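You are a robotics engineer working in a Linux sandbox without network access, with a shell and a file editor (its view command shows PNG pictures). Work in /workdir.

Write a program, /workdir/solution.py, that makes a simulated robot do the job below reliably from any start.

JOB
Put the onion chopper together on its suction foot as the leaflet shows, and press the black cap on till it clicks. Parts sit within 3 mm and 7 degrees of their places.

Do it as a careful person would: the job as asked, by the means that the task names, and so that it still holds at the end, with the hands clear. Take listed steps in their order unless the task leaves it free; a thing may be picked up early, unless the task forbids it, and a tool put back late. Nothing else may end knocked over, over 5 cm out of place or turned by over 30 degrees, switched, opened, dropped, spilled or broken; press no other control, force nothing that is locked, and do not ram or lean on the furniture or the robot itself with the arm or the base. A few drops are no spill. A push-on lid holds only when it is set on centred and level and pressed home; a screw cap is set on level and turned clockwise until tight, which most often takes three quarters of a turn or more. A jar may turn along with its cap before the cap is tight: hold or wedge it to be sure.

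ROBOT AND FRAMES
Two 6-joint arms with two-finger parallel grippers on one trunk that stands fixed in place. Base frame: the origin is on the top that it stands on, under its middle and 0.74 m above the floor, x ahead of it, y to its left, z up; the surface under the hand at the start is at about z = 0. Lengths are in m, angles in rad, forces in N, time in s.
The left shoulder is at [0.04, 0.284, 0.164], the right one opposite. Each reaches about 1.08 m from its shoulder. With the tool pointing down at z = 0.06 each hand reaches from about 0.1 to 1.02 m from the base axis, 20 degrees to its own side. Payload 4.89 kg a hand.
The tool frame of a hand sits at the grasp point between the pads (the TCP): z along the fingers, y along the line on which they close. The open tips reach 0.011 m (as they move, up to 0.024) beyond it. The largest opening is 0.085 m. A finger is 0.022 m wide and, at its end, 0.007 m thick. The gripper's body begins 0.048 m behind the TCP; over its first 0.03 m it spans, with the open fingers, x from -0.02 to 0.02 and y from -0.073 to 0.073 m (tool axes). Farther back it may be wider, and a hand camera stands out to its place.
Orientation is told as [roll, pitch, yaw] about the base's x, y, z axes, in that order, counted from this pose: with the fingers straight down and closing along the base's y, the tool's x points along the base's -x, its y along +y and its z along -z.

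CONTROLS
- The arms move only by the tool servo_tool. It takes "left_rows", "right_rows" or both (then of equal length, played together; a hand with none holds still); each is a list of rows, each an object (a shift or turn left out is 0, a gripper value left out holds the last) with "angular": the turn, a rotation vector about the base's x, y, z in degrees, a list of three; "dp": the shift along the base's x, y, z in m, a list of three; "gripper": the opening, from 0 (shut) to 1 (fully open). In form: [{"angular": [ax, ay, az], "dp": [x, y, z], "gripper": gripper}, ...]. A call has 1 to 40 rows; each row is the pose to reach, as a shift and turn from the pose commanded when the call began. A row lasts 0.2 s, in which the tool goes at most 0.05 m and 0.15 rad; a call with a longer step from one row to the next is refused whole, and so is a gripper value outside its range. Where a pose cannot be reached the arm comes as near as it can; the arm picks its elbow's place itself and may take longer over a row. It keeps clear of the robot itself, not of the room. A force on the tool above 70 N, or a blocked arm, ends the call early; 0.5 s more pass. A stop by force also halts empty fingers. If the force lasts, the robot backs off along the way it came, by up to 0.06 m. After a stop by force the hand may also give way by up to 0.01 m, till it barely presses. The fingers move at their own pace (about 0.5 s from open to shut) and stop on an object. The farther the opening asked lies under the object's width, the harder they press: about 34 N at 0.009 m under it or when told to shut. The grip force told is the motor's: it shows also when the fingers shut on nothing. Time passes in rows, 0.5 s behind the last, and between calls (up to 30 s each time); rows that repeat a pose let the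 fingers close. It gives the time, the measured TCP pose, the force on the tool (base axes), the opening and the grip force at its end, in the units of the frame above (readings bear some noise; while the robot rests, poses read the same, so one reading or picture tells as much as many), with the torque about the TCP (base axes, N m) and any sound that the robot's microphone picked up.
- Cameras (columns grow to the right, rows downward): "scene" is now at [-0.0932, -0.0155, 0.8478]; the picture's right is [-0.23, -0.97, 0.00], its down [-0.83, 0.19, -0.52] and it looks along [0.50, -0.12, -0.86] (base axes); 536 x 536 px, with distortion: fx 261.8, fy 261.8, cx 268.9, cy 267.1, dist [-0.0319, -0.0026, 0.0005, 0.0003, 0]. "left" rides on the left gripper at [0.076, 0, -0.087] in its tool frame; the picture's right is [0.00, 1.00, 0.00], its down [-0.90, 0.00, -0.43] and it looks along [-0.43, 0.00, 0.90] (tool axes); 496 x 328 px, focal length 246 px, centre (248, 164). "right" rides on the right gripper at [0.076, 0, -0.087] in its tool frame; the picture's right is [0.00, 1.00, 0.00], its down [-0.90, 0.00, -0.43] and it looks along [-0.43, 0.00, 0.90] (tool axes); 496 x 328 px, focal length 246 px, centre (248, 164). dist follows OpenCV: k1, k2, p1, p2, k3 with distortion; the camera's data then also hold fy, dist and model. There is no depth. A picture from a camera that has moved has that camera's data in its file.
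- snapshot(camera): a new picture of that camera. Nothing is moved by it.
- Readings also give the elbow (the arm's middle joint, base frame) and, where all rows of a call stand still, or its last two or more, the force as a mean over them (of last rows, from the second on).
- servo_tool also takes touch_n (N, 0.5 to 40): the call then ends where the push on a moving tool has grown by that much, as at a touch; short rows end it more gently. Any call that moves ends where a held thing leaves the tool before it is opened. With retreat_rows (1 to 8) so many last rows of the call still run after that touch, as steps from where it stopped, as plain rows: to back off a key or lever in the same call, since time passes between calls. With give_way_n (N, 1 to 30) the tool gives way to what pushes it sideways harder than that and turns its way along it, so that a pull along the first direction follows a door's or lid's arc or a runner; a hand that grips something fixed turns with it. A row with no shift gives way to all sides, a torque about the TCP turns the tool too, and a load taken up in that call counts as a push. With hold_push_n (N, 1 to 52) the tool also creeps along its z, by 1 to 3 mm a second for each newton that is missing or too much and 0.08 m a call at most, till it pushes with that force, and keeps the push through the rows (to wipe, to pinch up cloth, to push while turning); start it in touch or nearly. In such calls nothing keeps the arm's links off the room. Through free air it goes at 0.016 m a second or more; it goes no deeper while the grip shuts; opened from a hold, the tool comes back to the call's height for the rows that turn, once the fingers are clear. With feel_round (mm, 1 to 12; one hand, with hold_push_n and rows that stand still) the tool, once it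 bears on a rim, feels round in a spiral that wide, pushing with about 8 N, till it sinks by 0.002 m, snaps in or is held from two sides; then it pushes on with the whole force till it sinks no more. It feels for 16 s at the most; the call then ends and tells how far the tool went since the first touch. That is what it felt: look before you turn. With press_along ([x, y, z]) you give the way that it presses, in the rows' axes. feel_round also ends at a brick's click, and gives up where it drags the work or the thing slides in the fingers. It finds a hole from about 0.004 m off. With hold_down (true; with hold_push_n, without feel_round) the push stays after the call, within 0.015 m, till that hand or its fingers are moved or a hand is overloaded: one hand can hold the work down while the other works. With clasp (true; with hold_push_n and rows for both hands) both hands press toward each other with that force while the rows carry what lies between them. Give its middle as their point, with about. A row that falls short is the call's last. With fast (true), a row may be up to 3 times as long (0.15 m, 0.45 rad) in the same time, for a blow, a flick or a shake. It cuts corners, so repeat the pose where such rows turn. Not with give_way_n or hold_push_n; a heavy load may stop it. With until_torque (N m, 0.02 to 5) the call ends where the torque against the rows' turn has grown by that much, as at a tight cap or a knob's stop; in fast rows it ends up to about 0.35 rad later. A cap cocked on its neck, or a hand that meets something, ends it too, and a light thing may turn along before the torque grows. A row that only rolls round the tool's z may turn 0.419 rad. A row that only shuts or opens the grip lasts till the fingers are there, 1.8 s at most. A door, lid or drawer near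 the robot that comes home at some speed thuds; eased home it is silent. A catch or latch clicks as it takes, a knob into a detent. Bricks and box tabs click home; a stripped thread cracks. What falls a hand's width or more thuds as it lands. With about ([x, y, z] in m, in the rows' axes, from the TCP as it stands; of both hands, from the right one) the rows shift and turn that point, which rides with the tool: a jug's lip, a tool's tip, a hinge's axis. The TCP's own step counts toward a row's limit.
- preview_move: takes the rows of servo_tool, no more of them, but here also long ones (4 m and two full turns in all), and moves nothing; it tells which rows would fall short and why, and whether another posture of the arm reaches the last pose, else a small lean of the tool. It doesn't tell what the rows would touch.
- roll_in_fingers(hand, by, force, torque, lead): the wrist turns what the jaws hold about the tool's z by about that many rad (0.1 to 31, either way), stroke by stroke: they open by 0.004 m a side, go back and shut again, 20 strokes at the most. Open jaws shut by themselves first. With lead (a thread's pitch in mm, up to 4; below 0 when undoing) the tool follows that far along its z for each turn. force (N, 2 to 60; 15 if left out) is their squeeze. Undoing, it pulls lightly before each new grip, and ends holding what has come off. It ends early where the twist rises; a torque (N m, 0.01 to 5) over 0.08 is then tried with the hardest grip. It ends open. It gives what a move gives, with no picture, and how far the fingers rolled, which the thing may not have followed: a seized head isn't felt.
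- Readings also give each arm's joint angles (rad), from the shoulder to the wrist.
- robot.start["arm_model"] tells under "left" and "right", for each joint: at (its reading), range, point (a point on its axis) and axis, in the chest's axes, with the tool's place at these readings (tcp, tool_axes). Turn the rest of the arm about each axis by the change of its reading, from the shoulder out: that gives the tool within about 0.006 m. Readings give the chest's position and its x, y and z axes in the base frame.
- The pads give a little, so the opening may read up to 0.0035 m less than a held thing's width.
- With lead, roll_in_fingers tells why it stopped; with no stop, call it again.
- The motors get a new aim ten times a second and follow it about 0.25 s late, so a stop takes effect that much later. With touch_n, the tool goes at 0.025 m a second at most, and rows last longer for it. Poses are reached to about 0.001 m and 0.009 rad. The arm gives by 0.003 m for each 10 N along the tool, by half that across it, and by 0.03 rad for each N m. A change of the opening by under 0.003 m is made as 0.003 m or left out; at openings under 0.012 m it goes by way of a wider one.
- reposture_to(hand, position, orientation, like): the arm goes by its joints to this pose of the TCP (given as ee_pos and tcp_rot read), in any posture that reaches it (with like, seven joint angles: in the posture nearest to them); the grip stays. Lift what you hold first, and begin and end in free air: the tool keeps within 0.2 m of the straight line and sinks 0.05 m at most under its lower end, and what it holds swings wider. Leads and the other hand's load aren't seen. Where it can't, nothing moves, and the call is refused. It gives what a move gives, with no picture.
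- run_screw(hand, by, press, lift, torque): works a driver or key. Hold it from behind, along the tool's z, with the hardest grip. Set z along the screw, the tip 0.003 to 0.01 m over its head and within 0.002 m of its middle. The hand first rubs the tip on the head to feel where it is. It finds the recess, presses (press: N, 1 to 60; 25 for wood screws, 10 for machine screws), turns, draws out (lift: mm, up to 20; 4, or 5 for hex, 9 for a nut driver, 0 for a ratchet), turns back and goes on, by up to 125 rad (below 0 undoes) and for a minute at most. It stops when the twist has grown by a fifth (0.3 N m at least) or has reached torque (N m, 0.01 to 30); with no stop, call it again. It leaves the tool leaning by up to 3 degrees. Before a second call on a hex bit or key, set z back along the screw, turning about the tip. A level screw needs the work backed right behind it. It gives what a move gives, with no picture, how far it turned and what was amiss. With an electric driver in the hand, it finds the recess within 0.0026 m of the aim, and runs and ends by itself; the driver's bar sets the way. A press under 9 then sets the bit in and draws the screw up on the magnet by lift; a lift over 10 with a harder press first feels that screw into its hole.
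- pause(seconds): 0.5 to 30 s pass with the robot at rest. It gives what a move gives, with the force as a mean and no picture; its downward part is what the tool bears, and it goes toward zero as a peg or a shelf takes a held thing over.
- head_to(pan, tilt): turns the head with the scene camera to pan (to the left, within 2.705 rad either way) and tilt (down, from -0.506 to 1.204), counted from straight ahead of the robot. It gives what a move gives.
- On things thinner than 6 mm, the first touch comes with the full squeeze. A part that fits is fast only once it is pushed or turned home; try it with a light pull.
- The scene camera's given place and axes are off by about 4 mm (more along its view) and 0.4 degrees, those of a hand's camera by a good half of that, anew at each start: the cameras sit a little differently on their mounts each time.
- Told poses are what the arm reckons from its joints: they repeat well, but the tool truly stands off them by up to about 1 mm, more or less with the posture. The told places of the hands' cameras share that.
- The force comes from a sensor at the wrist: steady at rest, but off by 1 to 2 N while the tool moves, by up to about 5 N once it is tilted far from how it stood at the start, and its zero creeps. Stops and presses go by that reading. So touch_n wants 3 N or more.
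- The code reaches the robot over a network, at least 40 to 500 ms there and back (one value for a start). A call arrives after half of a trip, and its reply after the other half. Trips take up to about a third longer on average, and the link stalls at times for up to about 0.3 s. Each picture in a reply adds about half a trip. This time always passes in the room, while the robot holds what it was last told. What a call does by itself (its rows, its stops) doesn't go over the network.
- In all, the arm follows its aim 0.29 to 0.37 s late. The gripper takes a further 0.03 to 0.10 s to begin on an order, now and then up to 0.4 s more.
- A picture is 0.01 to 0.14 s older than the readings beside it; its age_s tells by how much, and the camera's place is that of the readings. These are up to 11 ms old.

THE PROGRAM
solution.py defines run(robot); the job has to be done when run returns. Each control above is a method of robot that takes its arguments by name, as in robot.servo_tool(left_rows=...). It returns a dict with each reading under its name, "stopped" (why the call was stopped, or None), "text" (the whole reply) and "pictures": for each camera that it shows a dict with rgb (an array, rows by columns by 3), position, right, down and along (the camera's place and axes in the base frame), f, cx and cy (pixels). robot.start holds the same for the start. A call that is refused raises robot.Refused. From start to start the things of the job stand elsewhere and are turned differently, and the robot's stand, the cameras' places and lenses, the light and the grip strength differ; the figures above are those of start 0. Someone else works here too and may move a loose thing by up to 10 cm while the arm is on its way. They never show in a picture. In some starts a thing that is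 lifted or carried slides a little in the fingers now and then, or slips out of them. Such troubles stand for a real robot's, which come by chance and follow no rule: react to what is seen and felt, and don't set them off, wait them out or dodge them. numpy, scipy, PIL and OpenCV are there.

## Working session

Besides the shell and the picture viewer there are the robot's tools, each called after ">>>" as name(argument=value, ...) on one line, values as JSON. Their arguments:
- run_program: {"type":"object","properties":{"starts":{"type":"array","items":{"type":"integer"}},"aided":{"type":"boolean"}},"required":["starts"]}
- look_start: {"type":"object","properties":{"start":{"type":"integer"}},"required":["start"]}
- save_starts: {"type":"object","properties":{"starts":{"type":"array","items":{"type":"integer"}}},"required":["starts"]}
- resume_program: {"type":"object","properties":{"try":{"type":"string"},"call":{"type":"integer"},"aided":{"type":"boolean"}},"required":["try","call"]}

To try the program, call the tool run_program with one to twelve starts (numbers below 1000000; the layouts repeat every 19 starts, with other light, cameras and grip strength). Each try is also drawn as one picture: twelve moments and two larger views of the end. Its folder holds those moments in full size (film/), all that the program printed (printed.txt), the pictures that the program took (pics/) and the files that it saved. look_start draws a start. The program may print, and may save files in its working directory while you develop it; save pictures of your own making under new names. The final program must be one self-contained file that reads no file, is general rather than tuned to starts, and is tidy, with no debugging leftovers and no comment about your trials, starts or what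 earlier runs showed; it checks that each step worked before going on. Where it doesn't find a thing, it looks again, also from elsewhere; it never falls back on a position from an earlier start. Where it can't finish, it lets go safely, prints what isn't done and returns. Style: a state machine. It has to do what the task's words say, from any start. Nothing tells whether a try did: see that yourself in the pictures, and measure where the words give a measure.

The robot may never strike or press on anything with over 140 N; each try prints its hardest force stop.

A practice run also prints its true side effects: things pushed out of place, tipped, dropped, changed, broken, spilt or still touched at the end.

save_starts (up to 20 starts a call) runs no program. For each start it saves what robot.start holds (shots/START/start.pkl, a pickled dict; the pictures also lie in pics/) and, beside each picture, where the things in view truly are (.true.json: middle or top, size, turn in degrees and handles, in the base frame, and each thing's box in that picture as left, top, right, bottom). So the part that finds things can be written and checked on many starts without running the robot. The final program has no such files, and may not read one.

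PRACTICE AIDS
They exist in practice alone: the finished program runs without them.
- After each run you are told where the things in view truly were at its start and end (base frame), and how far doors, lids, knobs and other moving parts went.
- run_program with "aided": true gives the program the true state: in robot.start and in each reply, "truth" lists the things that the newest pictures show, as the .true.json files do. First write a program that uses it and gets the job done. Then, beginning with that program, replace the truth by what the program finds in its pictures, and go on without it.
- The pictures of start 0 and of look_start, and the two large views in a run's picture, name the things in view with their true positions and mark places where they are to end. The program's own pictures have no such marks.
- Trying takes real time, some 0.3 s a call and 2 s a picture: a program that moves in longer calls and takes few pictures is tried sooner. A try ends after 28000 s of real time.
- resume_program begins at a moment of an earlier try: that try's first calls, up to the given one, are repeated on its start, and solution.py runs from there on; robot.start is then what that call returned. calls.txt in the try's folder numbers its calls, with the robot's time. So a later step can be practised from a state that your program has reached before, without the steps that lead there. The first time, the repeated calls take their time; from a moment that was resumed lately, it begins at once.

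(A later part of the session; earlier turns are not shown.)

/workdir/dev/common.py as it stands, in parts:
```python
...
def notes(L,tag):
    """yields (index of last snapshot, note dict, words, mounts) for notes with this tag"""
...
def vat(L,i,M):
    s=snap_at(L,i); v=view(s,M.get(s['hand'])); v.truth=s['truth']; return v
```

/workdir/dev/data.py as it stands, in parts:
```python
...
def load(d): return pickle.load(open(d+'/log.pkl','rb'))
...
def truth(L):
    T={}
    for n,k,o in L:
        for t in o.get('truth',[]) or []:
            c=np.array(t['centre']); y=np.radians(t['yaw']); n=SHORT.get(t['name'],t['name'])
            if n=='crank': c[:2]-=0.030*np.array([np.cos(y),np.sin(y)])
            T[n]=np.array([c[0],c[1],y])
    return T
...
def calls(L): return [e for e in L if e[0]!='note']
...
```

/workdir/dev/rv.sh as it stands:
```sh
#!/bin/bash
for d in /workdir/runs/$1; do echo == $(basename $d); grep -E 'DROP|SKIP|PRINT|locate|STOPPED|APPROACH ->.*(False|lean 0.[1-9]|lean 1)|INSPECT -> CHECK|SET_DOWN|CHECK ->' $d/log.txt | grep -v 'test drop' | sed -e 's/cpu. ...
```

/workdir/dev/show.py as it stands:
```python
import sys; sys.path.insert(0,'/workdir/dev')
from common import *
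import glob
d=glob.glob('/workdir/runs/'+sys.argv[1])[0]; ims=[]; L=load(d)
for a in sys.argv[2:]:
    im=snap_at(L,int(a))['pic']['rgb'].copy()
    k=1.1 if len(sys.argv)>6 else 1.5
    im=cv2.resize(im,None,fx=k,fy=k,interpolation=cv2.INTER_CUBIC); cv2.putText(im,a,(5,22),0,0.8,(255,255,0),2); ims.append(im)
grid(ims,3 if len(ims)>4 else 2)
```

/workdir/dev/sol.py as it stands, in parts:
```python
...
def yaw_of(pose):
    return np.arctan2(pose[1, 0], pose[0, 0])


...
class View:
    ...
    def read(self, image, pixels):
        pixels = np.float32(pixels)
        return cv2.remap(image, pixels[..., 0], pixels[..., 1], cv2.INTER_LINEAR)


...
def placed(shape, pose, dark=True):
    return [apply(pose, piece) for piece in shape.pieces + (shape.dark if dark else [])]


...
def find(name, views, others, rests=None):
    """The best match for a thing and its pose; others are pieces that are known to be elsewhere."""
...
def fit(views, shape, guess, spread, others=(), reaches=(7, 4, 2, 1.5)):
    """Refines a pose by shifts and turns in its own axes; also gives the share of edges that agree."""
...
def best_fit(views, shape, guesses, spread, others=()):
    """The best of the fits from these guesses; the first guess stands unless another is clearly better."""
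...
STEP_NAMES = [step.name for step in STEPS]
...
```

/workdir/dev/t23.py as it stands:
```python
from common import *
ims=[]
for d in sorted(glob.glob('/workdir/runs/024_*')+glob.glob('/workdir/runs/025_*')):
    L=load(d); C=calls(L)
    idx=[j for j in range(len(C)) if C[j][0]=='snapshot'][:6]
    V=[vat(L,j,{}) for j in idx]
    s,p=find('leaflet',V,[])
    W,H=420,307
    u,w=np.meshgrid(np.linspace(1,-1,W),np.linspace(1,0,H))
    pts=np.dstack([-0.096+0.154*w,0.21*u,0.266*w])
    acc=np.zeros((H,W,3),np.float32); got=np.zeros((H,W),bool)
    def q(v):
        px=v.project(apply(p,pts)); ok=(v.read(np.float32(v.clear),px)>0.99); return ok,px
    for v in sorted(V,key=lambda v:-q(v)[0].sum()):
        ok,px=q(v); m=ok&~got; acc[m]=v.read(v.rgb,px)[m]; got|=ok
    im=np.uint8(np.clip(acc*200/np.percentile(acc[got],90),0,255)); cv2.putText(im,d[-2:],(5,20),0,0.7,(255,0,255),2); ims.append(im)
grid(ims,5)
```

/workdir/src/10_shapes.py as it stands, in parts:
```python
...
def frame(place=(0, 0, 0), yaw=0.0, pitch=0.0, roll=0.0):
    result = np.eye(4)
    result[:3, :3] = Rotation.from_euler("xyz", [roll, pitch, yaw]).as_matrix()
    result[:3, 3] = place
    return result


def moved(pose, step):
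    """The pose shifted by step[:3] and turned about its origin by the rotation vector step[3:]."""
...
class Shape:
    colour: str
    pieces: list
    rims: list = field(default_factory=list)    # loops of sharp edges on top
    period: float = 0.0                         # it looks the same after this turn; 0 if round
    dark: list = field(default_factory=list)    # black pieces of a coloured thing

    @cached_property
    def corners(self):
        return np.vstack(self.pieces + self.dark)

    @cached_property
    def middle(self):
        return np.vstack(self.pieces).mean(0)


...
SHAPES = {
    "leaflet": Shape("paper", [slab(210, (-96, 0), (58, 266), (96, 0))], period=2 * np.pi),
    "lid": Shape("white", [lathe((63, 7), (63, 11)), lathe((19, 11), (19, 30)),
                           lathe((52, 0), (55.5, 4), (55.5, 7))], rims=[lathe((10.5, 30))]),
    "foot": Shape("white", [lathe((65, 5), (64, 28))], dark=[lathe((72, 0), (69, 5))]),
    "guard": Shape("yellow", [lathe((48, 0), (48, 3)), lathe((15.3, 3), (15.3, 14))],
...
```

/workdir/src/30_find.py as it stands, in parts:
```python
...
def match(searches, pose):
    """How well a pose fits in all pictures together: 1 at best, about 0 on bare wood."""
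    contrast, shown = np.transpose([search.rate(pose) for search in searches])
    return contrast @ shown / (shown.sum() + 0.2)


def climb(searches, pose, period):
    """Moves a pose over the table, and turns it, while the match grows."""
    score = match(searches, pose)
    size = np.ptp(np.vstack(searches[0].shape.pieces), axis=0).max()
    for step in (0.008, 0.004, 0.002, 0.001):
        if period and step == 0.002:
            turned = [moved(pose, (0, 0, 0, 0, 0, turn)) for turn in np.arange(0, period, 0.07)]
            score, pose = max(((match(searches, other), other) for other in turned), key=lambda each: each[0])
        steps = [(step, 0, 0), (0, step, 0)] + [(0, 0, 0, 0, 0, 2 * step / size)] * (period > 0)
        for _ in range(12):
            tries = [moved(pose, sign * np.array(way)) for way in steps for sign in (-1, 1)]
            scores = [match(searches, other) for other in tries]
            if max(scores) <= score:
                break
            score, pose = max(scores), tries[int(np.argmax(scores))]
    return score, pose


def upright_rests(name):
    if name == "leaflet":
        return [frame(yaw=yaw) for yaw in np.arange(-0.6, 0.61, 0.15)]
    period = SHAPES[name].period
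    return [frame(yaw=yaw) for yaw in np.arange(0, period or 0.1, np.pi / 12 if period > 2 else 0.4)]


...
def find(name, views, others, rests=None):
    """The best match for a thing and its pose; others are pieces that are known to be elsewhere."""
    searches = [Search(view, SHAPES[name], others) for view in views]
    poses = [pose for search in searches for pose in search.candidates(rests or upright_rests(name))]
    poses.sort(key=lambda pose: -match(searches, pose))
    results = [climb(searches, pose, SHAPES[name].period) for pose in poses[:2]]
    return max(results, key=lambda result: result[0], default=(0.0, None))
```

View /workdir/pics/b.png

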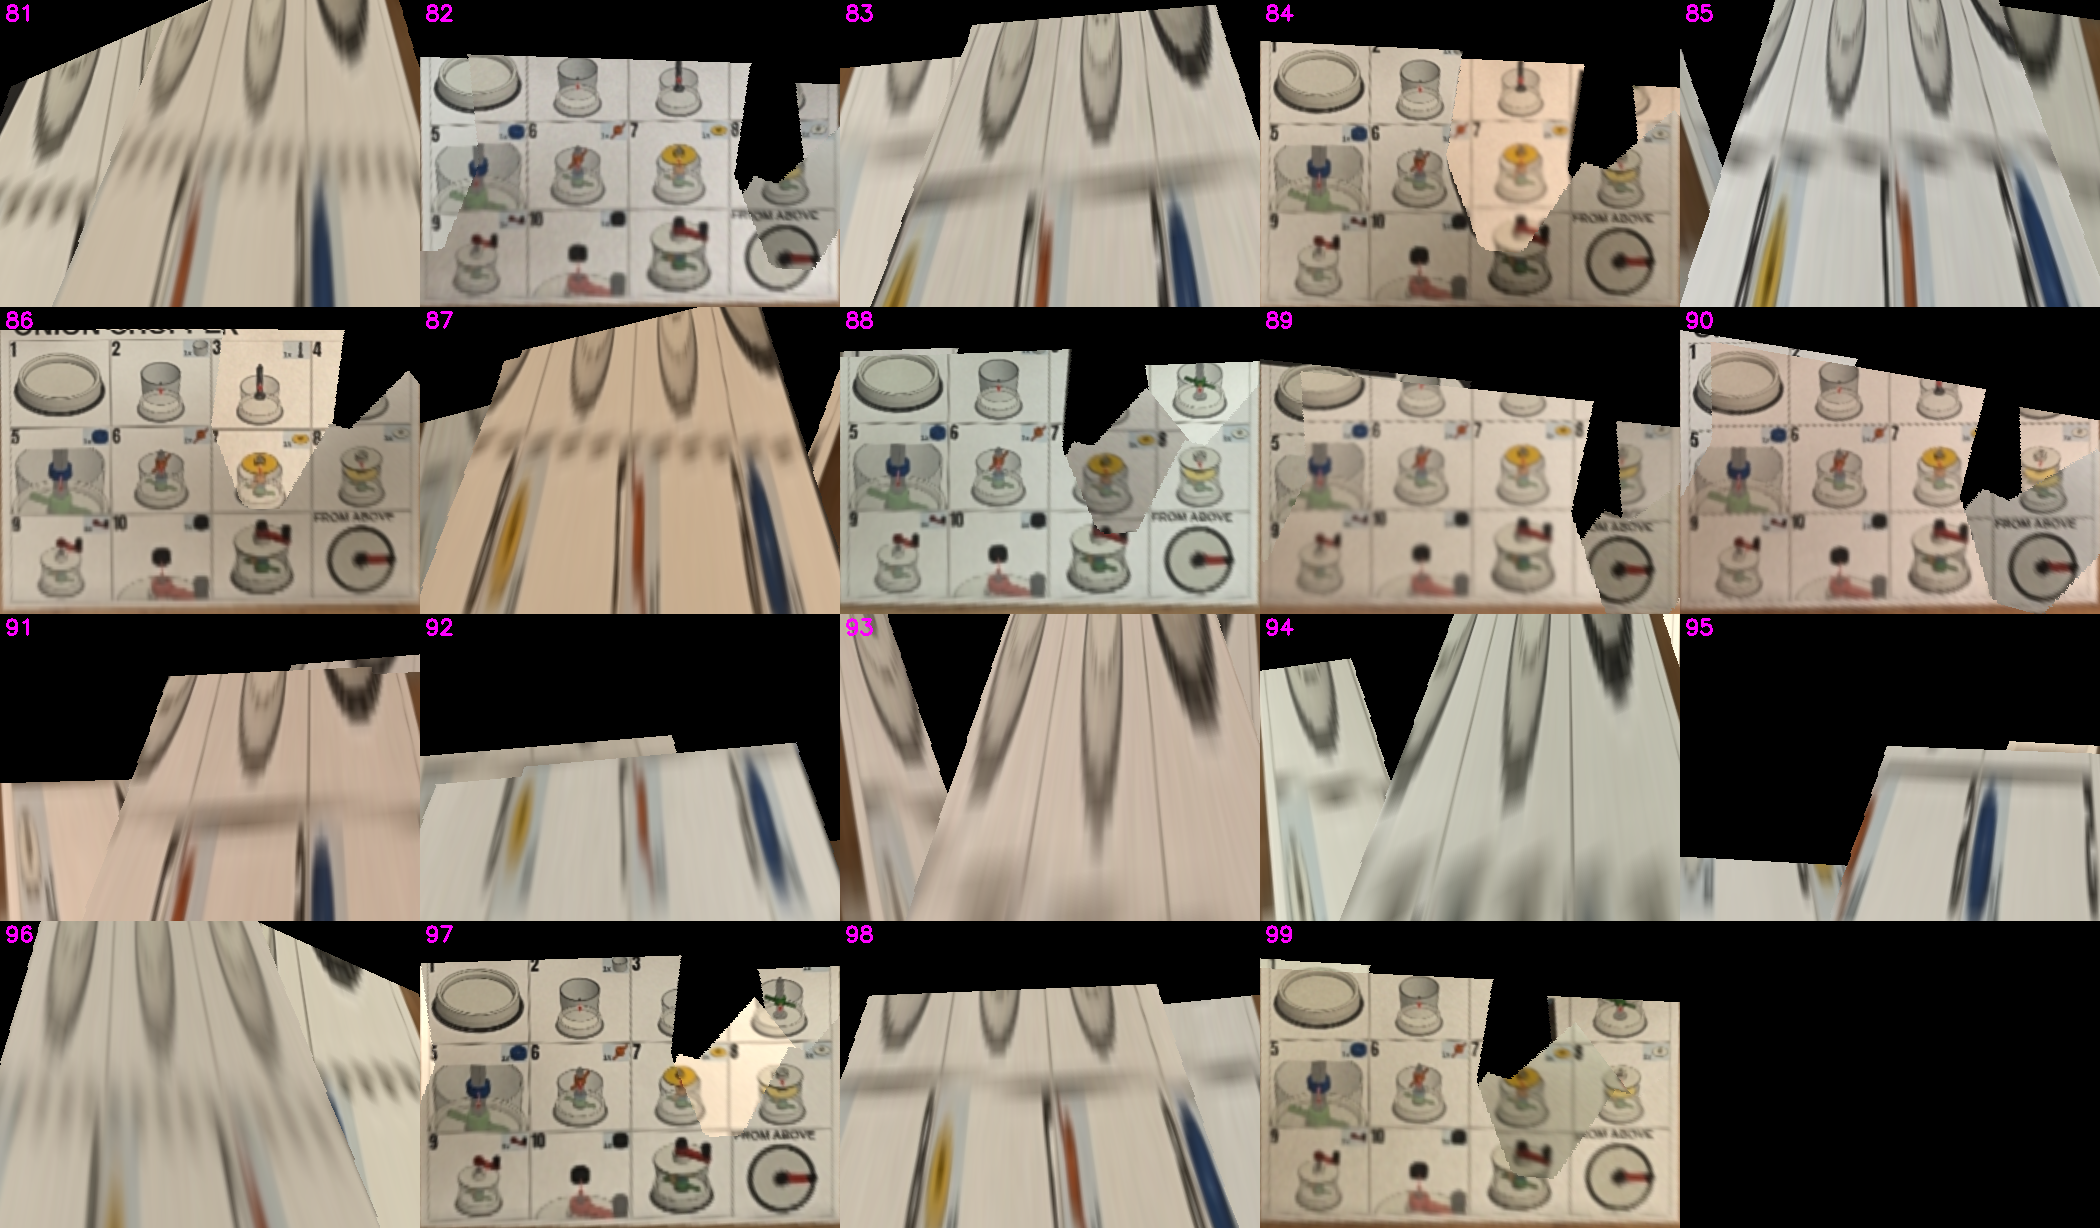

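```bash
cd /workdir/dev; cat > t24.py <<'E'
from common import *
np.set_printoptions(precision=0,suppress=True)
from multiprocessing import Pool
def one(d):
    L=load(d); C=calls(L)
    idx=[j for j in range(len(C)) if C[j][0]=='snapshot'][:6]
    V=[vat(L,j,{}) for j in idx]
    s,p=find('leaflet',V,[])
    t=[t for t in L[0][2]['truth'] if t['name']=='leaflet'][0]
    return '%s %.2f %s yaw %.0f'%(d[-11:],s,(p[:2,3]-t['centre'][:2])*1000,np.degrees(yaw_of(p))-t['yaw']-90)
if __name__=='__main__':
    print('\n'.join(Pool(2).map(one,sorted(sum([glob.glob('/workdir/runs/'+p) for p in sys.argv[1:]],[])))))
E
python3 t24.py '024_*' '025_*'
```

```text
024_start81 0.47 [-2.  5.] yaw -180
024_start82 0.55 [-1. -0.] yaw -1
024_start83 0.47 [ 2. -3.] yaw -180
024_start84 0.58 [-1.  3.] yaw 0
024_start85 0.49 [-1. -3.] yaw 180
024_start86 0.59 [ 0. -1.] yaw 0
024_start87 0.42 [-1. -3.] yaw -180
024_start88 0.56 [-2.  1.] yaw -0
024_start89 0.49 [-2.  0.] yaw -0
024_start90 0.56 [-4.  0.] yaw -1
025_start91 0.51 [-2.  1.] yaw -181
025_start92 0.43 [ 1. -0.] yaw -180
025_start93 0.56 [ 2. -1.] yaw -181
025_start94 0.60 [2. 0.] yaw -180
025_start95 0.45 [2. 1.] yaw 180
025_start96 0.52 [-3.  2.] yaw 180
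025_start97 0.61 [-2. -2.] yaw -0
025_start98 0.45 [-2.  1.] yaw -180
025_start99 0.59 [-2. -3.] yaw 0
```

```bash
cd /workdir; python3 - <<'E'
def sub(f,a,b):
    s=open(f).read(); assert s.count(a)==1,(f,a,s.count(a)); open(f,'w').write(s.replace(a,b))
sub('src/30_find.py','''def climb(searches, pose, period):
    """Moves a pose over the table, and turns it, while the match grows."""
    score = match(searches, pose)
    size = np.ptp(np.vstack(searches[0].shape.pieces), axis=0).max()
    for step in (0.008, 0.004, 0.002, 0.001):
        if period and step == 0.002:
            turned = [moved(pose, (0, 0, 0, 0, 0, turn)) for turn in np.arange(0, period, 0.07)]
            score, pose = max(((match(searches, other), other) for other in turned), key=lambda each: each[0])
        steps = [(step, 0, 0), (0, step, 0)] + [(0, 0, 0, 0, 0, 2 * step / size)] * (period > 0)
''','''def climb(searches, pose):
    """Moves a pose over the table, and turns it, while the match grows."""
    shape, score = searches[0].shape, match(searches, pose)
    size = np.ptp(np.vstack(shape.pieces), axis=0).max()
    for step in (0.008, 0.004, 0.002, 0.001):
        if step == 0.002 and shape.period and not shape.faces_robot:
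            turned = [moved(pose, (0, 0, 0, 0, 0, turn)) for turn in np.arange(0, shape.period, 0.07)]
            score, pose = max(((match(searches, other), other) for other in turned), key=first)
        steps = [(step, 0, 0), (0, step, 0)] + [(0, 0, 0, 0, 0, 2 * step / size)] * (shape.period > 0)
''')
sub('src/30_find.py','''    if name == "leaflet":
        return [frame(yaw=yaw) for yaw in np.arange(-0.6, 0.61, 0.15)]
''','''    if SHAPES[name].faces_robot:
        return [frame(yaw=yaw) for yaw in np.arange(-0.6, 0.61, 0.15)]
''')
sub('src/30_find.py','''    results = [climb(searches, pose, SHAPES[name].period) for pose in poses[:2]]
    return max(results, key=lambda result: result[0], default=(0.0, None))
''','''    return max((climb(searches, pose) for pose in poses[:2]), key=first, default=(0.0, None))
''')
sub('src/10_shapes.py','''    dark: list = field(default_factory=list)    # black pieces of a coloured thing
''','''    dark: list = field(default_factory=list)    # black pieces of a coloured thing
    faces_robot: bool = False
''')
sub('src/10_shapes.py','(96, 0))], period=2 * np.pi),','(96, 0))], period=2 * np.pi, faces_robot=True),')
E
cd dev; python3 t24.py '024_*' '025_*' '020_*'; python3 t23.py
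```

```text
020_start57 0.40 [-2.  0.] yaw 0
020_start58 0.37 [-3. -1.] yaw 0
020_start59 0.59 [-2. -0.] yaw -0
020_start63 0.54 [-2. -0.] yaw -1
020_start64 0.34 [ 4. -3.] yaw 0
020_start69 0.57 [-5.  1.] yaw -1
020_start70 0.50 [-2. -2.] yaw -1
020_start71 0.54 [ 1. -3.] yaw -0
020_start72 0.43 [-1.  1.] yaw -1
020_start73 0.36 [ 1. -0.] yaw 0
020_start74 0.54 [-3. -1.] yaw -1
020_start75 0.54 [-2. -1.] yaw -0
024_start81 0.39 [-1.  2.] yaw -0
024_start82 0.55 [-1. -0.] yaw -1
024_start83 0.40 [ 1. -4.] yaw 0
024_start84 0.58 [-1.  3.] yaw 0
024_start85 0.42 [-1. -2.] yaw -0
024_start86 0.59 [ 0. -1.] yaw 0
024_start87 0.35 [-2.  2.] yaw 0
024_start88 0.56 [-2.  1.] yaw -0
024_start89 0.49 [-2.  0.] yaw -0
024_start90 0.56 [-4.  0.] yaw -1
025_start91 0.47 [-2.  1.] yaw -0
025_start92 0.34 [ 1. -1.] yaw 0
025_start93 0.50 [-1.  2.] yaw 0
025_start94 0.53 [1. 1.] yaw 0
025_start95 0.39 [-0. -1.] yaw 0
025_start96 0.43 [-4.  1.] yaw 0
025_start97 0.61 [-2. -2.] yaw -0
025_start98 0.37 [-2.  5.] yaw -0
025_start99 0.59 [-2. -3.] yaw 0
```

View /workdir/pics/b.png

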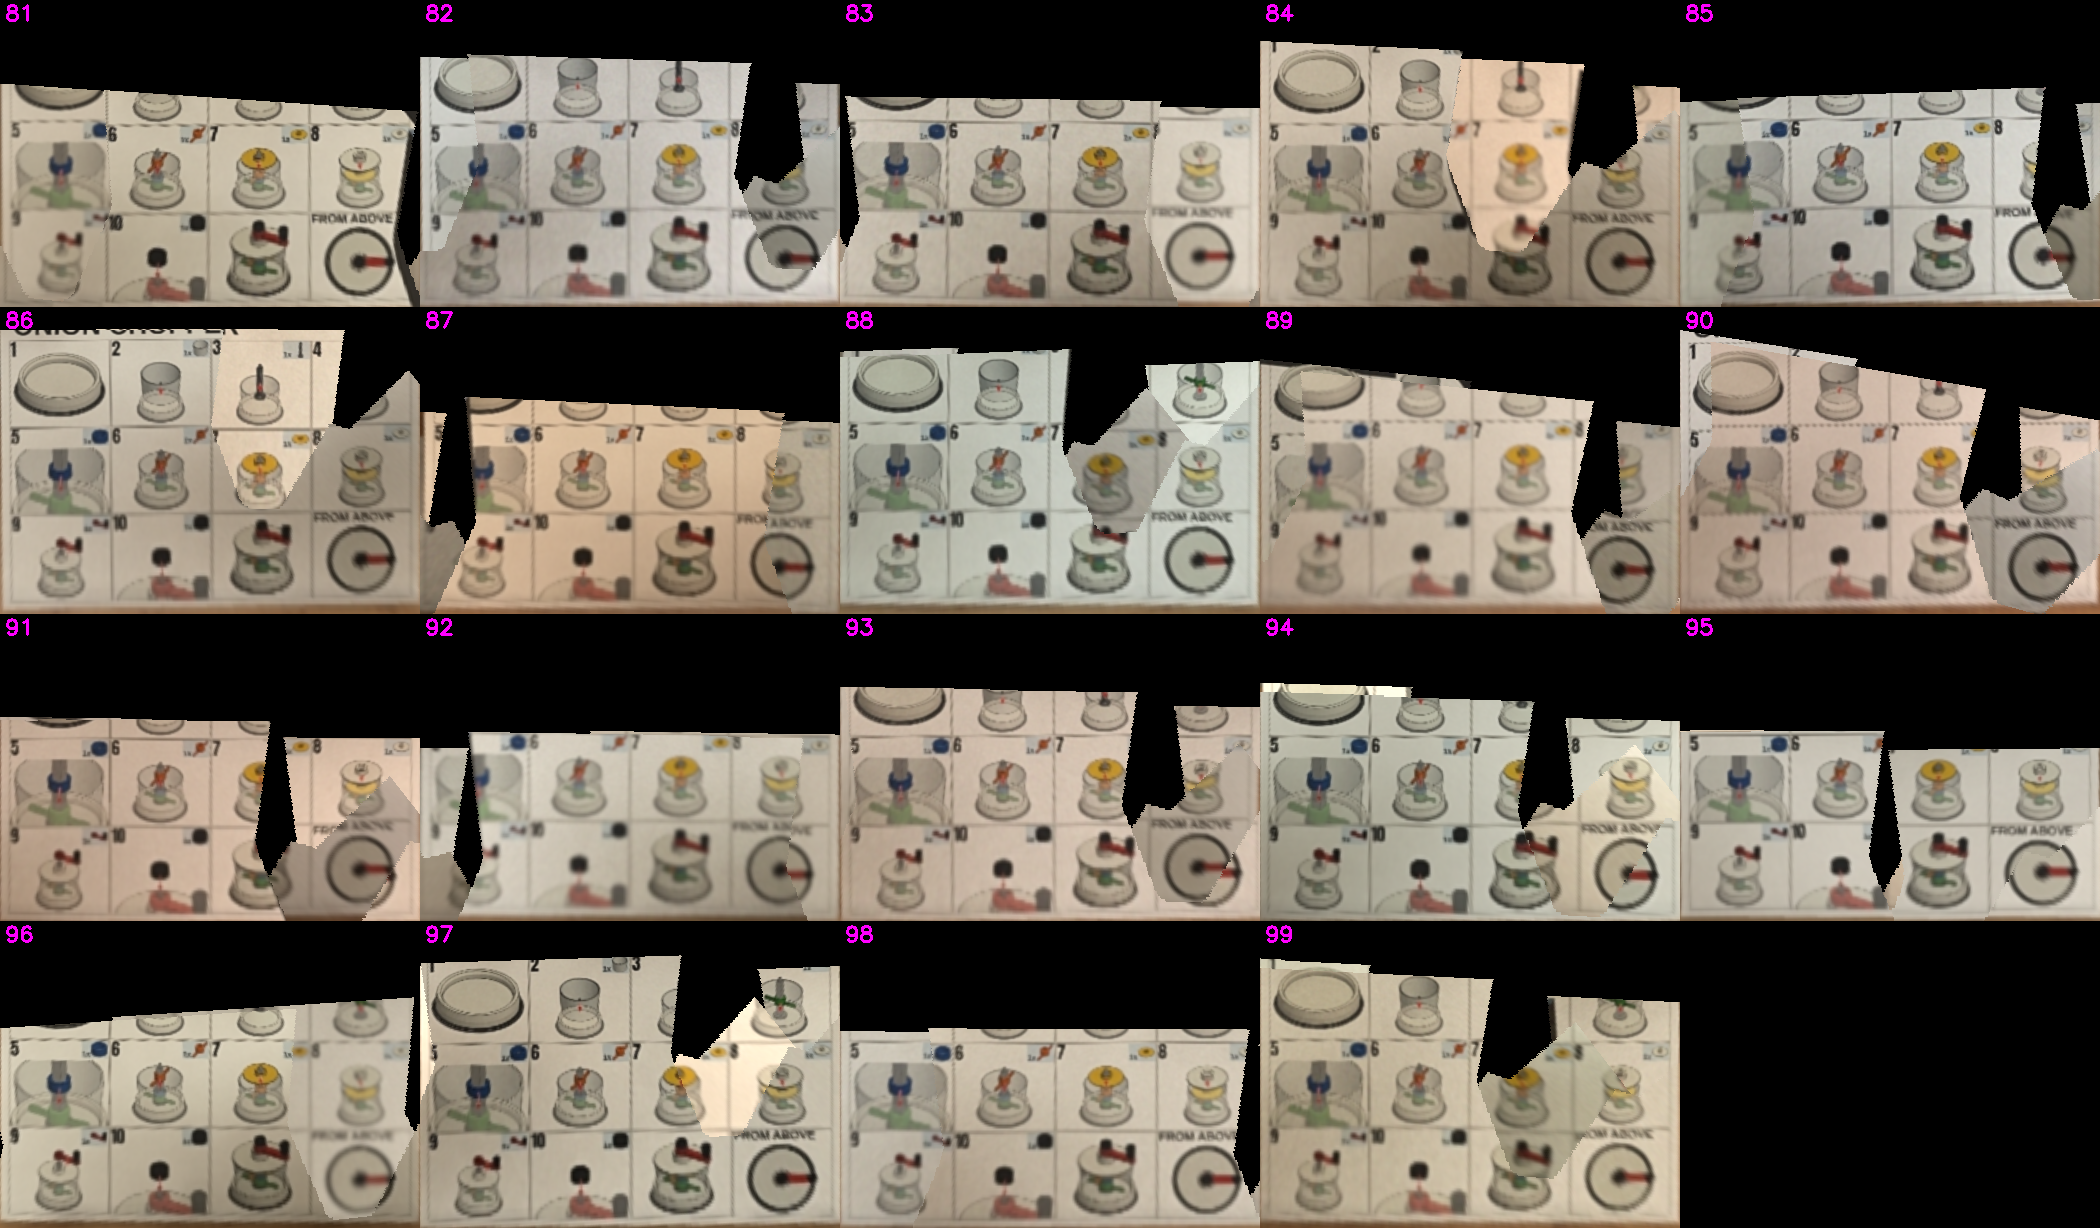

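```bash
cd /workdir; for r in 024_start81 024_start88 025_start94 025_start98; do dev/rv.sh $r | grep -v ' ok'; done; cd dev; python3 ev.py '024_*' '025_*' -m -q 2>&1 | tail -25; cd ..; cat src/*.py | awk 'length>120{print length": "$0}'; python3 -m pyflakes dev/sol.py 2>&1 | head -3; python3 -m pycodestyle --version
```

```text
== 024_start81
149   locate green 4 0.86 [105.2 -35.4 10.0] 0.00 true [105.0 -35.0 10.0] 0
155 grasp green right [0.109 -0.038 0.032] lean 0.30 twist 1.76 55 True 
209   STOPPED stopped in row 9 (left hand): slip
249   locate orange 4 0.75 [458.7 229.9 10.0] 0.00 true [458.0 230.0 10.0] 0
330   STOPPED stopped in row 9 (left hand): slip
379   locate crank 6 0.74 [258.2 -337.3 22.0] 0.00 true [258.0 -337.0 22.0] 0
388   STOPPED stopped in row 10 (left hand): slip
424   locate crank 4 0.86 [275.5 -292.6 22.0] 0.00 true [277.0 -293.0 22.0] 0
== 024_start88
246   STOPPED stopped in row 5 (right hand): slip
286   locate lid 4 0.99 [367.7 -230.5 15.0] 0.00 true [368.0 -230.0 15.0] 0
337 grasp cap left [0.092 0.014 0.029] lean 0.50 twist -1.89 52 True 
== 025_start94
157 grasp orange right [0.126 -0.039 0.031] lean 0.15 twist 0.63 55 True 
211   STOPPED stopped in row 9 (left hand): slip
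247   locate lid 4 0.99 [233.1 -195.8 15.0] 0.00 true [232.0 -196.0 15.0] 0
292 grasp cap right [0.286 -0.121 0.028] lean 0.15 twist -0.19 52 True 
== 025_start98
228 grasp crank right [0.202 -0.467 0.047] lean 0.50 twist 0.70 46 False 
233 GRIP -> SET_DOWN 
235   STOPPED stopped in row 21 (right hand): slip
235 SET_DOWN RAISED Setback('it slipped out of the fingers')
274   locate crank 4 0.82 [344.0 -496.3 22.0] 0.00 true [345.0 -496.0 22.0] 0
SURVEY find: leaflet 0.42(87)/0.52, lid 0.68(87)/0.82, foot 0.74(87)/0.83, guard 0.64(89)/0.79, green 0.55(89)/0.66, orange 0.42(93)/0.62, spacer 0.43(93)/0.59, crank 0.50(93)/0.65, spindle 0.43(93)/0.63, cap 0.38(86)/0.48, bowl 0.30(89)/0.38
cal: cal 0.88(96)/0.92
AIM find: bowl 0.30(81)/0.43, spindle 0.46(89)/0.67, green 0.68(91)/0.71, spacer 0.53(81)/0.61, orange 0.52(82)/0.64, guard 0.43(87)/0.76, lid 0.76(89)/0.79, crank 0.56(85)/0.63, cap 0.38(81)/0.52
AIM fit: bowl 0.75(89)/0.91, spindle 0.90(83)/0.97, green 0.81(98)/0.90, spacer 0.80(96)/0.96, orange 0.86(91)/0.90, guard 0.93(84)/1.00, lid 0.93(92)/0.99, crank 0.66(89)/0.90, cap 0.53(90)/0.92
THREAD hold: bowl 0.65(84)/0.81, spindle 0.84(89)/0.99, green 0.65(88)/0.83, spacer 0.84(88)/0.96, orange 0.68(92)/0.80, guard 0.84(89)/0.92, lid 0.88(87)/0.94, crank 0.72(94)/0.84, cap 0.78(81)/0.95
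-short: -short -8.33(94)/-0.14
CHECK fit: bowl 0.66(84)/0.76, spindle 0.95(87)/0.98, green 0.88(97)/0.91, spacer 0.74(92)/0.79, orange 0.88(81)/0.94, guard 0.97(84)/0.98, lid 0.81(97)/0.87, crank 0.52(83)/0.75, cap 0.74(83)/0.83
-dist: bowl -2.49(81)/-0.73, spindle -2.09(84)/-1.24, green -2.14(97)/-1.14, spacer -1.50(99)/-1.00, orange -2.74(92)/-1.42, guard -1.44(95)/-0.71, lid -1.60(98)/-0.81, crank -2.33(97)/-1.47, cap -2.27(90)/-1.10
CHECK bestfit: shaft 0.45(84)/0.70
SET_DOWN hold: crank 0.80(82)/0.88
122:         shown = (view.read(hidden, (pixels + 1.5 * normals)[None])[0] < 0.3) & (view.read(blocked, pixels[None])[0] < 0.3)
129:                 cost = grip.cost + 2 * abs(lean) + 20 * (0.026 - spare) + 2 * (not direct) + 5 * (abs(lean) > MOST_LEAN_TO_STAND)
121: ROUND_NUDGES = [(0, 0, 0)] + [(r * np.cos(a), r * np.sin(a), 0) for r, offset in ((0.0017, 0), (0.003, 0.5), (0.0045, 0))
127:             agreement, mount, foot = calibrate(views, SHAPES["foot"], scene.poses["foot"], scene.pieces(scene.all_but("foot")))
122:                 views += self.look_from([moved(over, (0, 0, 0, 0, 0, heading + turn)) for turn in (-2.3, -0.8, 0.8, 2.3)])
121:         agreement, scene.poses[name] = fit([view], shape, guess, [0.01, 0.01, 0, 0, 0, 0.2 * bool(shape.period)], others)
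123:             tips = tool_frame(self.seat[:3, 3] + (0.016 + fingertip_reach(0)) * UP, yaw_of(arms.tool(hand) @ FINGERS_DOWN))
137:             agreement, pose = best_fit(views, bare, [spindle @ frame(yaw=turn) for turn in (0, -0.2, 0.2)], [0.001, 0.001, 0, 0, 0, 0.1])
python3.13: No module named pyflakes
python3.13: No module named pycodestyle
```

```bash
cd /workdir; grep -B6 -A4 'short -8.33' runs/025_start94/log.txt | cut -c1-140; grep -h 'short -[2-9]' runs/02[45]_*/log.txt; grep -h -E 'APPROACH -> AIM.*False' runs/02[45]_*/log.txt | cut -c1-120;  grep -B3 -A8 'fit crank 0.52' runs/024_start83/log.txt | cut -c1-140; grep -B3 -A4 'fit cap 0.53' runs/024_start90/log.txt | cut -c1-140
```

```text
275 APPROACH -> AIM crank left [0.132 -0.269 0.045] lean 0.00 twist 0.15 46 False cpu 8.5
227 APPROACH -> AIM crank left [0.250 0.059 0.045] lean 0.00 twist -0.06 46 False cpu 4.1
228 APPROACH -> AIM crank right [0.202 -0.467 0.047] lean 0.50 twist 0.70 46 False cpu 4.8
231   hold crank 0.89 [1.4 0.0 1.6 0.0 -0.2 -0.5]
233 THREAD -> RELEASE short -0.29 cpu 0.5
237 RELEASE -> CHECK cpu 0.0
243   fit crank 0.52 [0.3 0.4 -0.1 0.0 0.0 0.5]
243   bestfit shaft 0.65 [0.2 1.0 0.0 0.0 0.0 0.6] 0.56 90.00
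243 CHECK -> APPROACH cpu 0.6
245 APPROACH -> AIM cap right [0.331 -0.205 0.027] lean 0.00 twist 0.12 52 True cpu 0.8
246   find cap 1 0.53 [330.8 -201.2 -0.0] 0.00
246   fit cap 1.00 [-2.1 -0.1 0.0 0.0 0.0 0.0]
246 AIM -> GRIP cpu 0.1
250 GRIP -> CARRY cpu 0.0
252 CARRY -> THREAD cpu 0.4
235 CHECK -> APPROACH cpu 0.7
237 APPROACH -> AIM cap right [0.325 -0.157 0.028] lean 0.15 twist 0.41 52 True cpu 1.9
238   find cap 1 0.46 [332.8 -153.4 -0.0] 0.00
238   fit cap 0.53 [-0.2 0.6 0.0 0.0 0.0 0.0]
238 AIM -> GRIP cpu 0.1
242 GRIP -> CARRY cpu 0.0
244 CARRY -> THREAD cpu 0.3
245   hold cap 0.80 [0.7 0.0 -8.2 0.0 0.2 0.0]
```

```bash
cd /workdir; grep -n 'short' dev/ev.py | head; grep -h 'THREAD -> PRESS' runs/02[45]_*/log.txt | awk '{printf "%s ", $6}'; echo; tail -22 runs/025_start94/log.txt | cut -c1-120; tail -12 runs/024_start90/log.txt | cut -c1-120; grep 'find cap' runs/024_start90/log.txt; cd dev; python3 show.py 024_start90 238 245
```

```text
30:            if w[1]=='THREAD' and ok and float(w[5])<9: M['-short'].append((-float(w[5]),d[-7:]))
3.23 0.11 0.38 0.08 0.28 0.21 0.17 1.51 0.08 -0.20 -0.02 0.88 0.48 0.41 -0.12 -0.62 0.94 0.28 0.70 
275 GRIP -> CARRY cpu 0.0
277 CARRY -> THREAD cpu 0.4
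278   hold crank 0.72 [-0.8 0.0 1.5 0.0 0.5 -0.2]
280 THREAD -> RELEASE short -0.09 cpu 0.4
284 RELEASE -> CHECK cpu 0.0
290   fit crank 0.77 [0.3 0.4 -0.3 0.0 0.0 -0.2]
290   bestfit shaft 0.64 [0.6 0.1 0.0 0.0 0.0 -1.6] -1.57 0.00
290 CHECK -> APPROACH cpu 0.5
292 APPROACH -> AIM cap right [0.286 -0.121 0.028] lean 0.15 twist -0.19 52 True cpu 1.4
293   find cap 1 0.50 [292.9 -117.9 -0.0] 0.00
293   fit cap 0.96 [-4.3 -0.7 0.0 0.0 0.0 0.0]
293 AIM -> GRIP cpu 0.1
297 GRIP -> CARRY cpu 0.0
299 CARRY -> THREAD cpu 0.3
300   hold cap 1.00 [-0.8 0.0 0.8 0.0 -0.6 0.0]
302   heard snap
302 THREAD -> PRESS short 0.41 cpu 0.1
303 PRESS -> RELEASE cpu 0.0
306 RELEASE -> CHECK cpu 0.0
312   fit cap 0.83 [0.5 -0.2 0.2 0.0 0.0 0.0]
312 CHECK -> FINISH cpu 0.4
316 FINISH -> END cpu 1.5
238   fit cap 0.53 [-0.2 0.6 0.0 0.0 0.0 0.0]
238 AIM -> GRIP cpu 0.1
242 GRIP -> CARRY cpu 0.0
244 CARRY -> THREAD cpu 0.3
245   hold cap 0.80 [0.7 0.0 -8.2 0.0 0.2 0.0]
247 THREAD -> PRESS short -0.20 cpu 0.2
255   heard snap
255 PRESS -> RELEASE cpu 0.0
258 RELEASE -> CHECK cpu 0.0
264   fit cap 0.84 [1.9 -0.3 -1.2 0.0 0.0 0.0]
264 CHECK -> FINISH cpu 0.5
268 FINISH -> END cpu 1.9
 26   find cap 6 0.49 [327.1 -155.1 -0.0] 0.00
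238   find cap 1 0.46 [332.8 -153.4 -0.0] 0.00
```

View /workdir/pics/b.png

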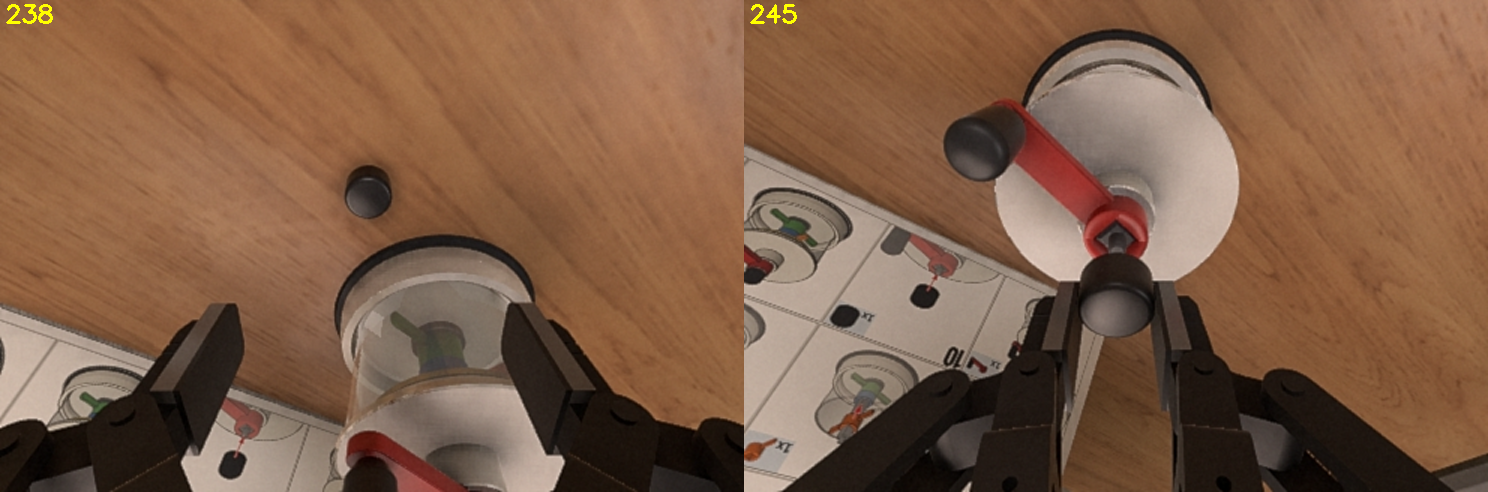

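```bash
cd /workdir/dev; cat > t25.py <<'E'
from common import *
from multiprocessing import Pool
np.set_printoptions(precision=1,suppress=True)
def one(d):
    L=load(d); out=[]
    N=[(i,k,w,M) for i,k,w,M in notes(L,'find') if w[3]=='1']
    for i,k,w,M in N:
        name=w[2]; v=vat(L,i,M); t=v.truth.get(name)
        if not t or t['tilt']>1 or float(w[4])<0.2: continue
        shape=SHAPES[name]
        others=[]
        for n,tt in v.truth.items():
            if n!=name and n in SHAPES and n!='leaflet' and tt['tilt']<2:
                c=SHAPES[n].corners; m=(c.min(0)+c.max(0))/2
                p=frame(tt['centre'],np.radians(tt['yaw']))@frame(-m); others+=placed(SHAPES[n],p)
        xy=np.array([float(w[5].strip('[')),float(w[6])])/1000 if w[5]!='[' else None
        c=shape.corners; m=(c.min(0)+c.max(0))/2
        tp=frame(t['centre'],np.radians(t['yaw']))@frame(-m)
        guess=frame((*xy,0),yaw_of(tp)); sp=[0.01,0.01,0,0,0,0.2*bool(shape.period)]
        a,p=fit([v],shape,guess,sp,others)
        a2,p2=best_fit([v],shape,[p]+[guess@frame((x,y,0)) for x,y in ((.004,0),(-.004,0),(0,.004),(0,-.004))],sp,others)
        e=lambda p:np.linalg.norm(p[:2,3]-tp[:2,3])*1000
        out.append((name,d.split('/')[-1],w[0],e(guess),a,e(p),a2,e(p2)))
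    return out
if __name__=='__main__':
    ds=sorted(sum([glob.glob('/workdir/runs/'+p) for p in sys.argv[1:]],[]))
    R=sum(Pool(2).map(one,ds),[])
    for n in STEP_NAMES:
        q=np.array([r[3:] for r in R if r[0]==n])
        print(n,len(q),'find med/max %.1f %.1f'%(np.median(q[:,0]),q[:,0].max()),'fit a %.2f e %.1f %.1f'%(q[:,1].min(),np.median(q[:,2]),q[:,2].max()),'best a %.2f e %.1f %.1f'%(q[:,3].min(),np.median(q[:,4]),q[:,4].max()))
    for r in R:
        if max(r[5],r[7])>2.5: print(r[:3],np.array(r[3:]).round(2).tolist())
E
time python3 t25.py '018_*' '019_*' '020_*' '024_*' '025_*'
```

```text
bowl 54 find med/max 1.2 3.3 fit a 0.56 e 1.2 2.4 best a 0.55 e 1.2 2.4
spindle 49 find med/max 1.2 3.0 fit a 0.86 e 1.1 3.0 best a 0.85 e 1.1 3.0
green 59 find med/max 0.9 2.3 fit a 0.80 e 1.1 2.5 best a 0.78 e 1.1 2.5
spacer 58 find med/max 1.0 2.4 fit a 0.76 e 1.0 2.4 best a 0.77 e 1.0 2.4
orange 59 find med/max 1.2 3.0 fit a 0.80 e 1.3 2.2 best a 0.81 e 1.3 2.2
guard 51 find med/max 1.0 2.5 fit a 0.91 e 0.9 2.1 best a 0.91 e 0.9 2.1
lid 54 find med/max 1.1 2.3 fit a 0.81 e 1.1 2.5 best a 0.80 e 1.1 2.5
crank 72 find med/max 1.3 4.4 fit a 0.63 e 1.1 2.7 best a 0.64 e 1.1 2.7
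cap 48 find med/max 1.5 45.4 fit a 0.42 e 1.2 45.8 best a 0.47 e 1.2 46.4
('cap', '018_start40', '306') [6.65, 0.48, 7.83, 0.96, 1.52]
('spindle', '018_start46', '95') [2.94, 0.91, 3.03, 0.92, 3.04]
('cap', '018_start49', '440') [3.92, 1.0, 2.52, 1.0, 2.52]
('cap', '019_start53', '958') [3.35, 0.58, 3.81, 1.0, 1.52]
('cap', '019_start56', '828') [45.44, 0.42, 45.84, 0.47, 46.37]
('crank', '020_start58', '228') [0.98, 0.9, 2.65, 0.91, 2.67]
('cap', '024_start87', '269') [4.88, 0.52, 6.46, 0.98, 1.31]
('cap', '024_start90', '238') [4.6, 0.52, 4.26, 0.96, 0.39]
('cap', '025_start97', '255') [3.83, 0.58, 6.22, 0.89, 1.07]
real	0m29.713s
user	0m50.192s
sys	0m1.374s
```

```bash
cd /workdir/dev; sed -i 's/best_fit(\[v\],shape,\[p\]+\[guess@frame((x,y,0)) for x,y in ((.004,0)/best_fit([v],shape,[guess@frame((x,y,0)) for x,y in ((0,0),(.004,0)/' t25.py; python3 t25.py '018_*' '019_*' '020_*' '024_*' '025_*'; grep -B4 -A6 '^828' ../runs/019_start56/log.txt | cut -c1-120 | head -24
```

```text
bowl 54 find med/max 1.2 3.3 fit a 0.56 e 1.2 2.4 best a 0.56 e 1.2 2.4
spindle 49 find med/max 1.2 3.0 fit a 0.86 e 1.1 3.0 best a 0.87 e 1.1 3.0
green 59 find med/max 0.9 2.3 fit a 0.80 e 1.1 2.5 best a 0.81 e 1.1 2.5
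spacer 58 find med/max 1.0 2.4 fit a 0.76 e 1.0 2.4 best a 0.76 e 1.0 2.4
orange 59 find med/max 1.2 3.0 fit a 0.80 e 1.3 2.2 best a 0.79 e 1.3 2.2
guard 51 find med/max 1.0 2.5 fit a 0.91 e 0.9 2.1 best a 0.91 e 0.9 2.1
lid 54 find med/max 1.1 2.3 fit a 0.81 e 1.1 2.5 best a 0.81 e 1.1 2.4
crank 72 find med/max 1.3 4.4 fit a 0.63 e 1.1 2.7 best a 0.65 e 1.1 2.7
cap 48 find med/max 1.5 45.4 fit a 0.42 e 1.2 45.8 best a 0.47 e 1.2 46.4
('cap', '018_start40', '306') [6.65, 0.48, 7.83, 0.96, 1.52]
('spindle', '018_start46', '95') [2.94, 0.91, 3.03, 0.94, 3.04]
('cap', '018_start49', '440') [3.92, 1.0, 2.52, 1.0, 2.52]
('cap', '019_start53', '958') [3.35, 0.58, 3.81, 1.0, 1.52]
('cap', '019_start56', '828') [45.44, 0.42, 45.84, 0.47, 46.38]
('crank', '020_start58', '228') [0.98, 0.9, 2.65, 0.91, 2.67]
('cap', '024_start87', '269') [4.88, 0.52, 6.46, 0.98, 1.31]
('cap', '024_start90', '238') [4.6, 0.52, 4.26, 0.96, 0.39]
('cap', '025_start97', '255') [3.83, 0.58, 6.22, 0.89, 1.07]
825   find cap 12 0.23 [203.8 706.0 0.0] 0.00
825 SURVEY -> APPROACH cpu 8.5
825 LANDED crank ([0.456, -0.217, 0.01], 159, [-0.027, 0.047])
827 APPROACH -> AIM cap right [0.287 -0.122 0.027] lean 0.00 twist -0.16 52 True cpu 0.6
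828   find cap 1 0.25 [272.2 -160.9 -0.0] 0.00
828 AIM RAISED Setback('it is not where it was')
828 PRINT AIM (cap): it is not where it was
830 RECOVER -> SURVEY cpu 0.0
852   find cap 6 0.18 [441.8 -190.6 -0.0] 0.00
873   find cap 12 0.20 [276.5 717.2 -0.0] 0.00
873 PRINT Not found: cap
873 SURVEY -> FINISH cpu 6.2
876 FINISH -> END cpu 1.0
```

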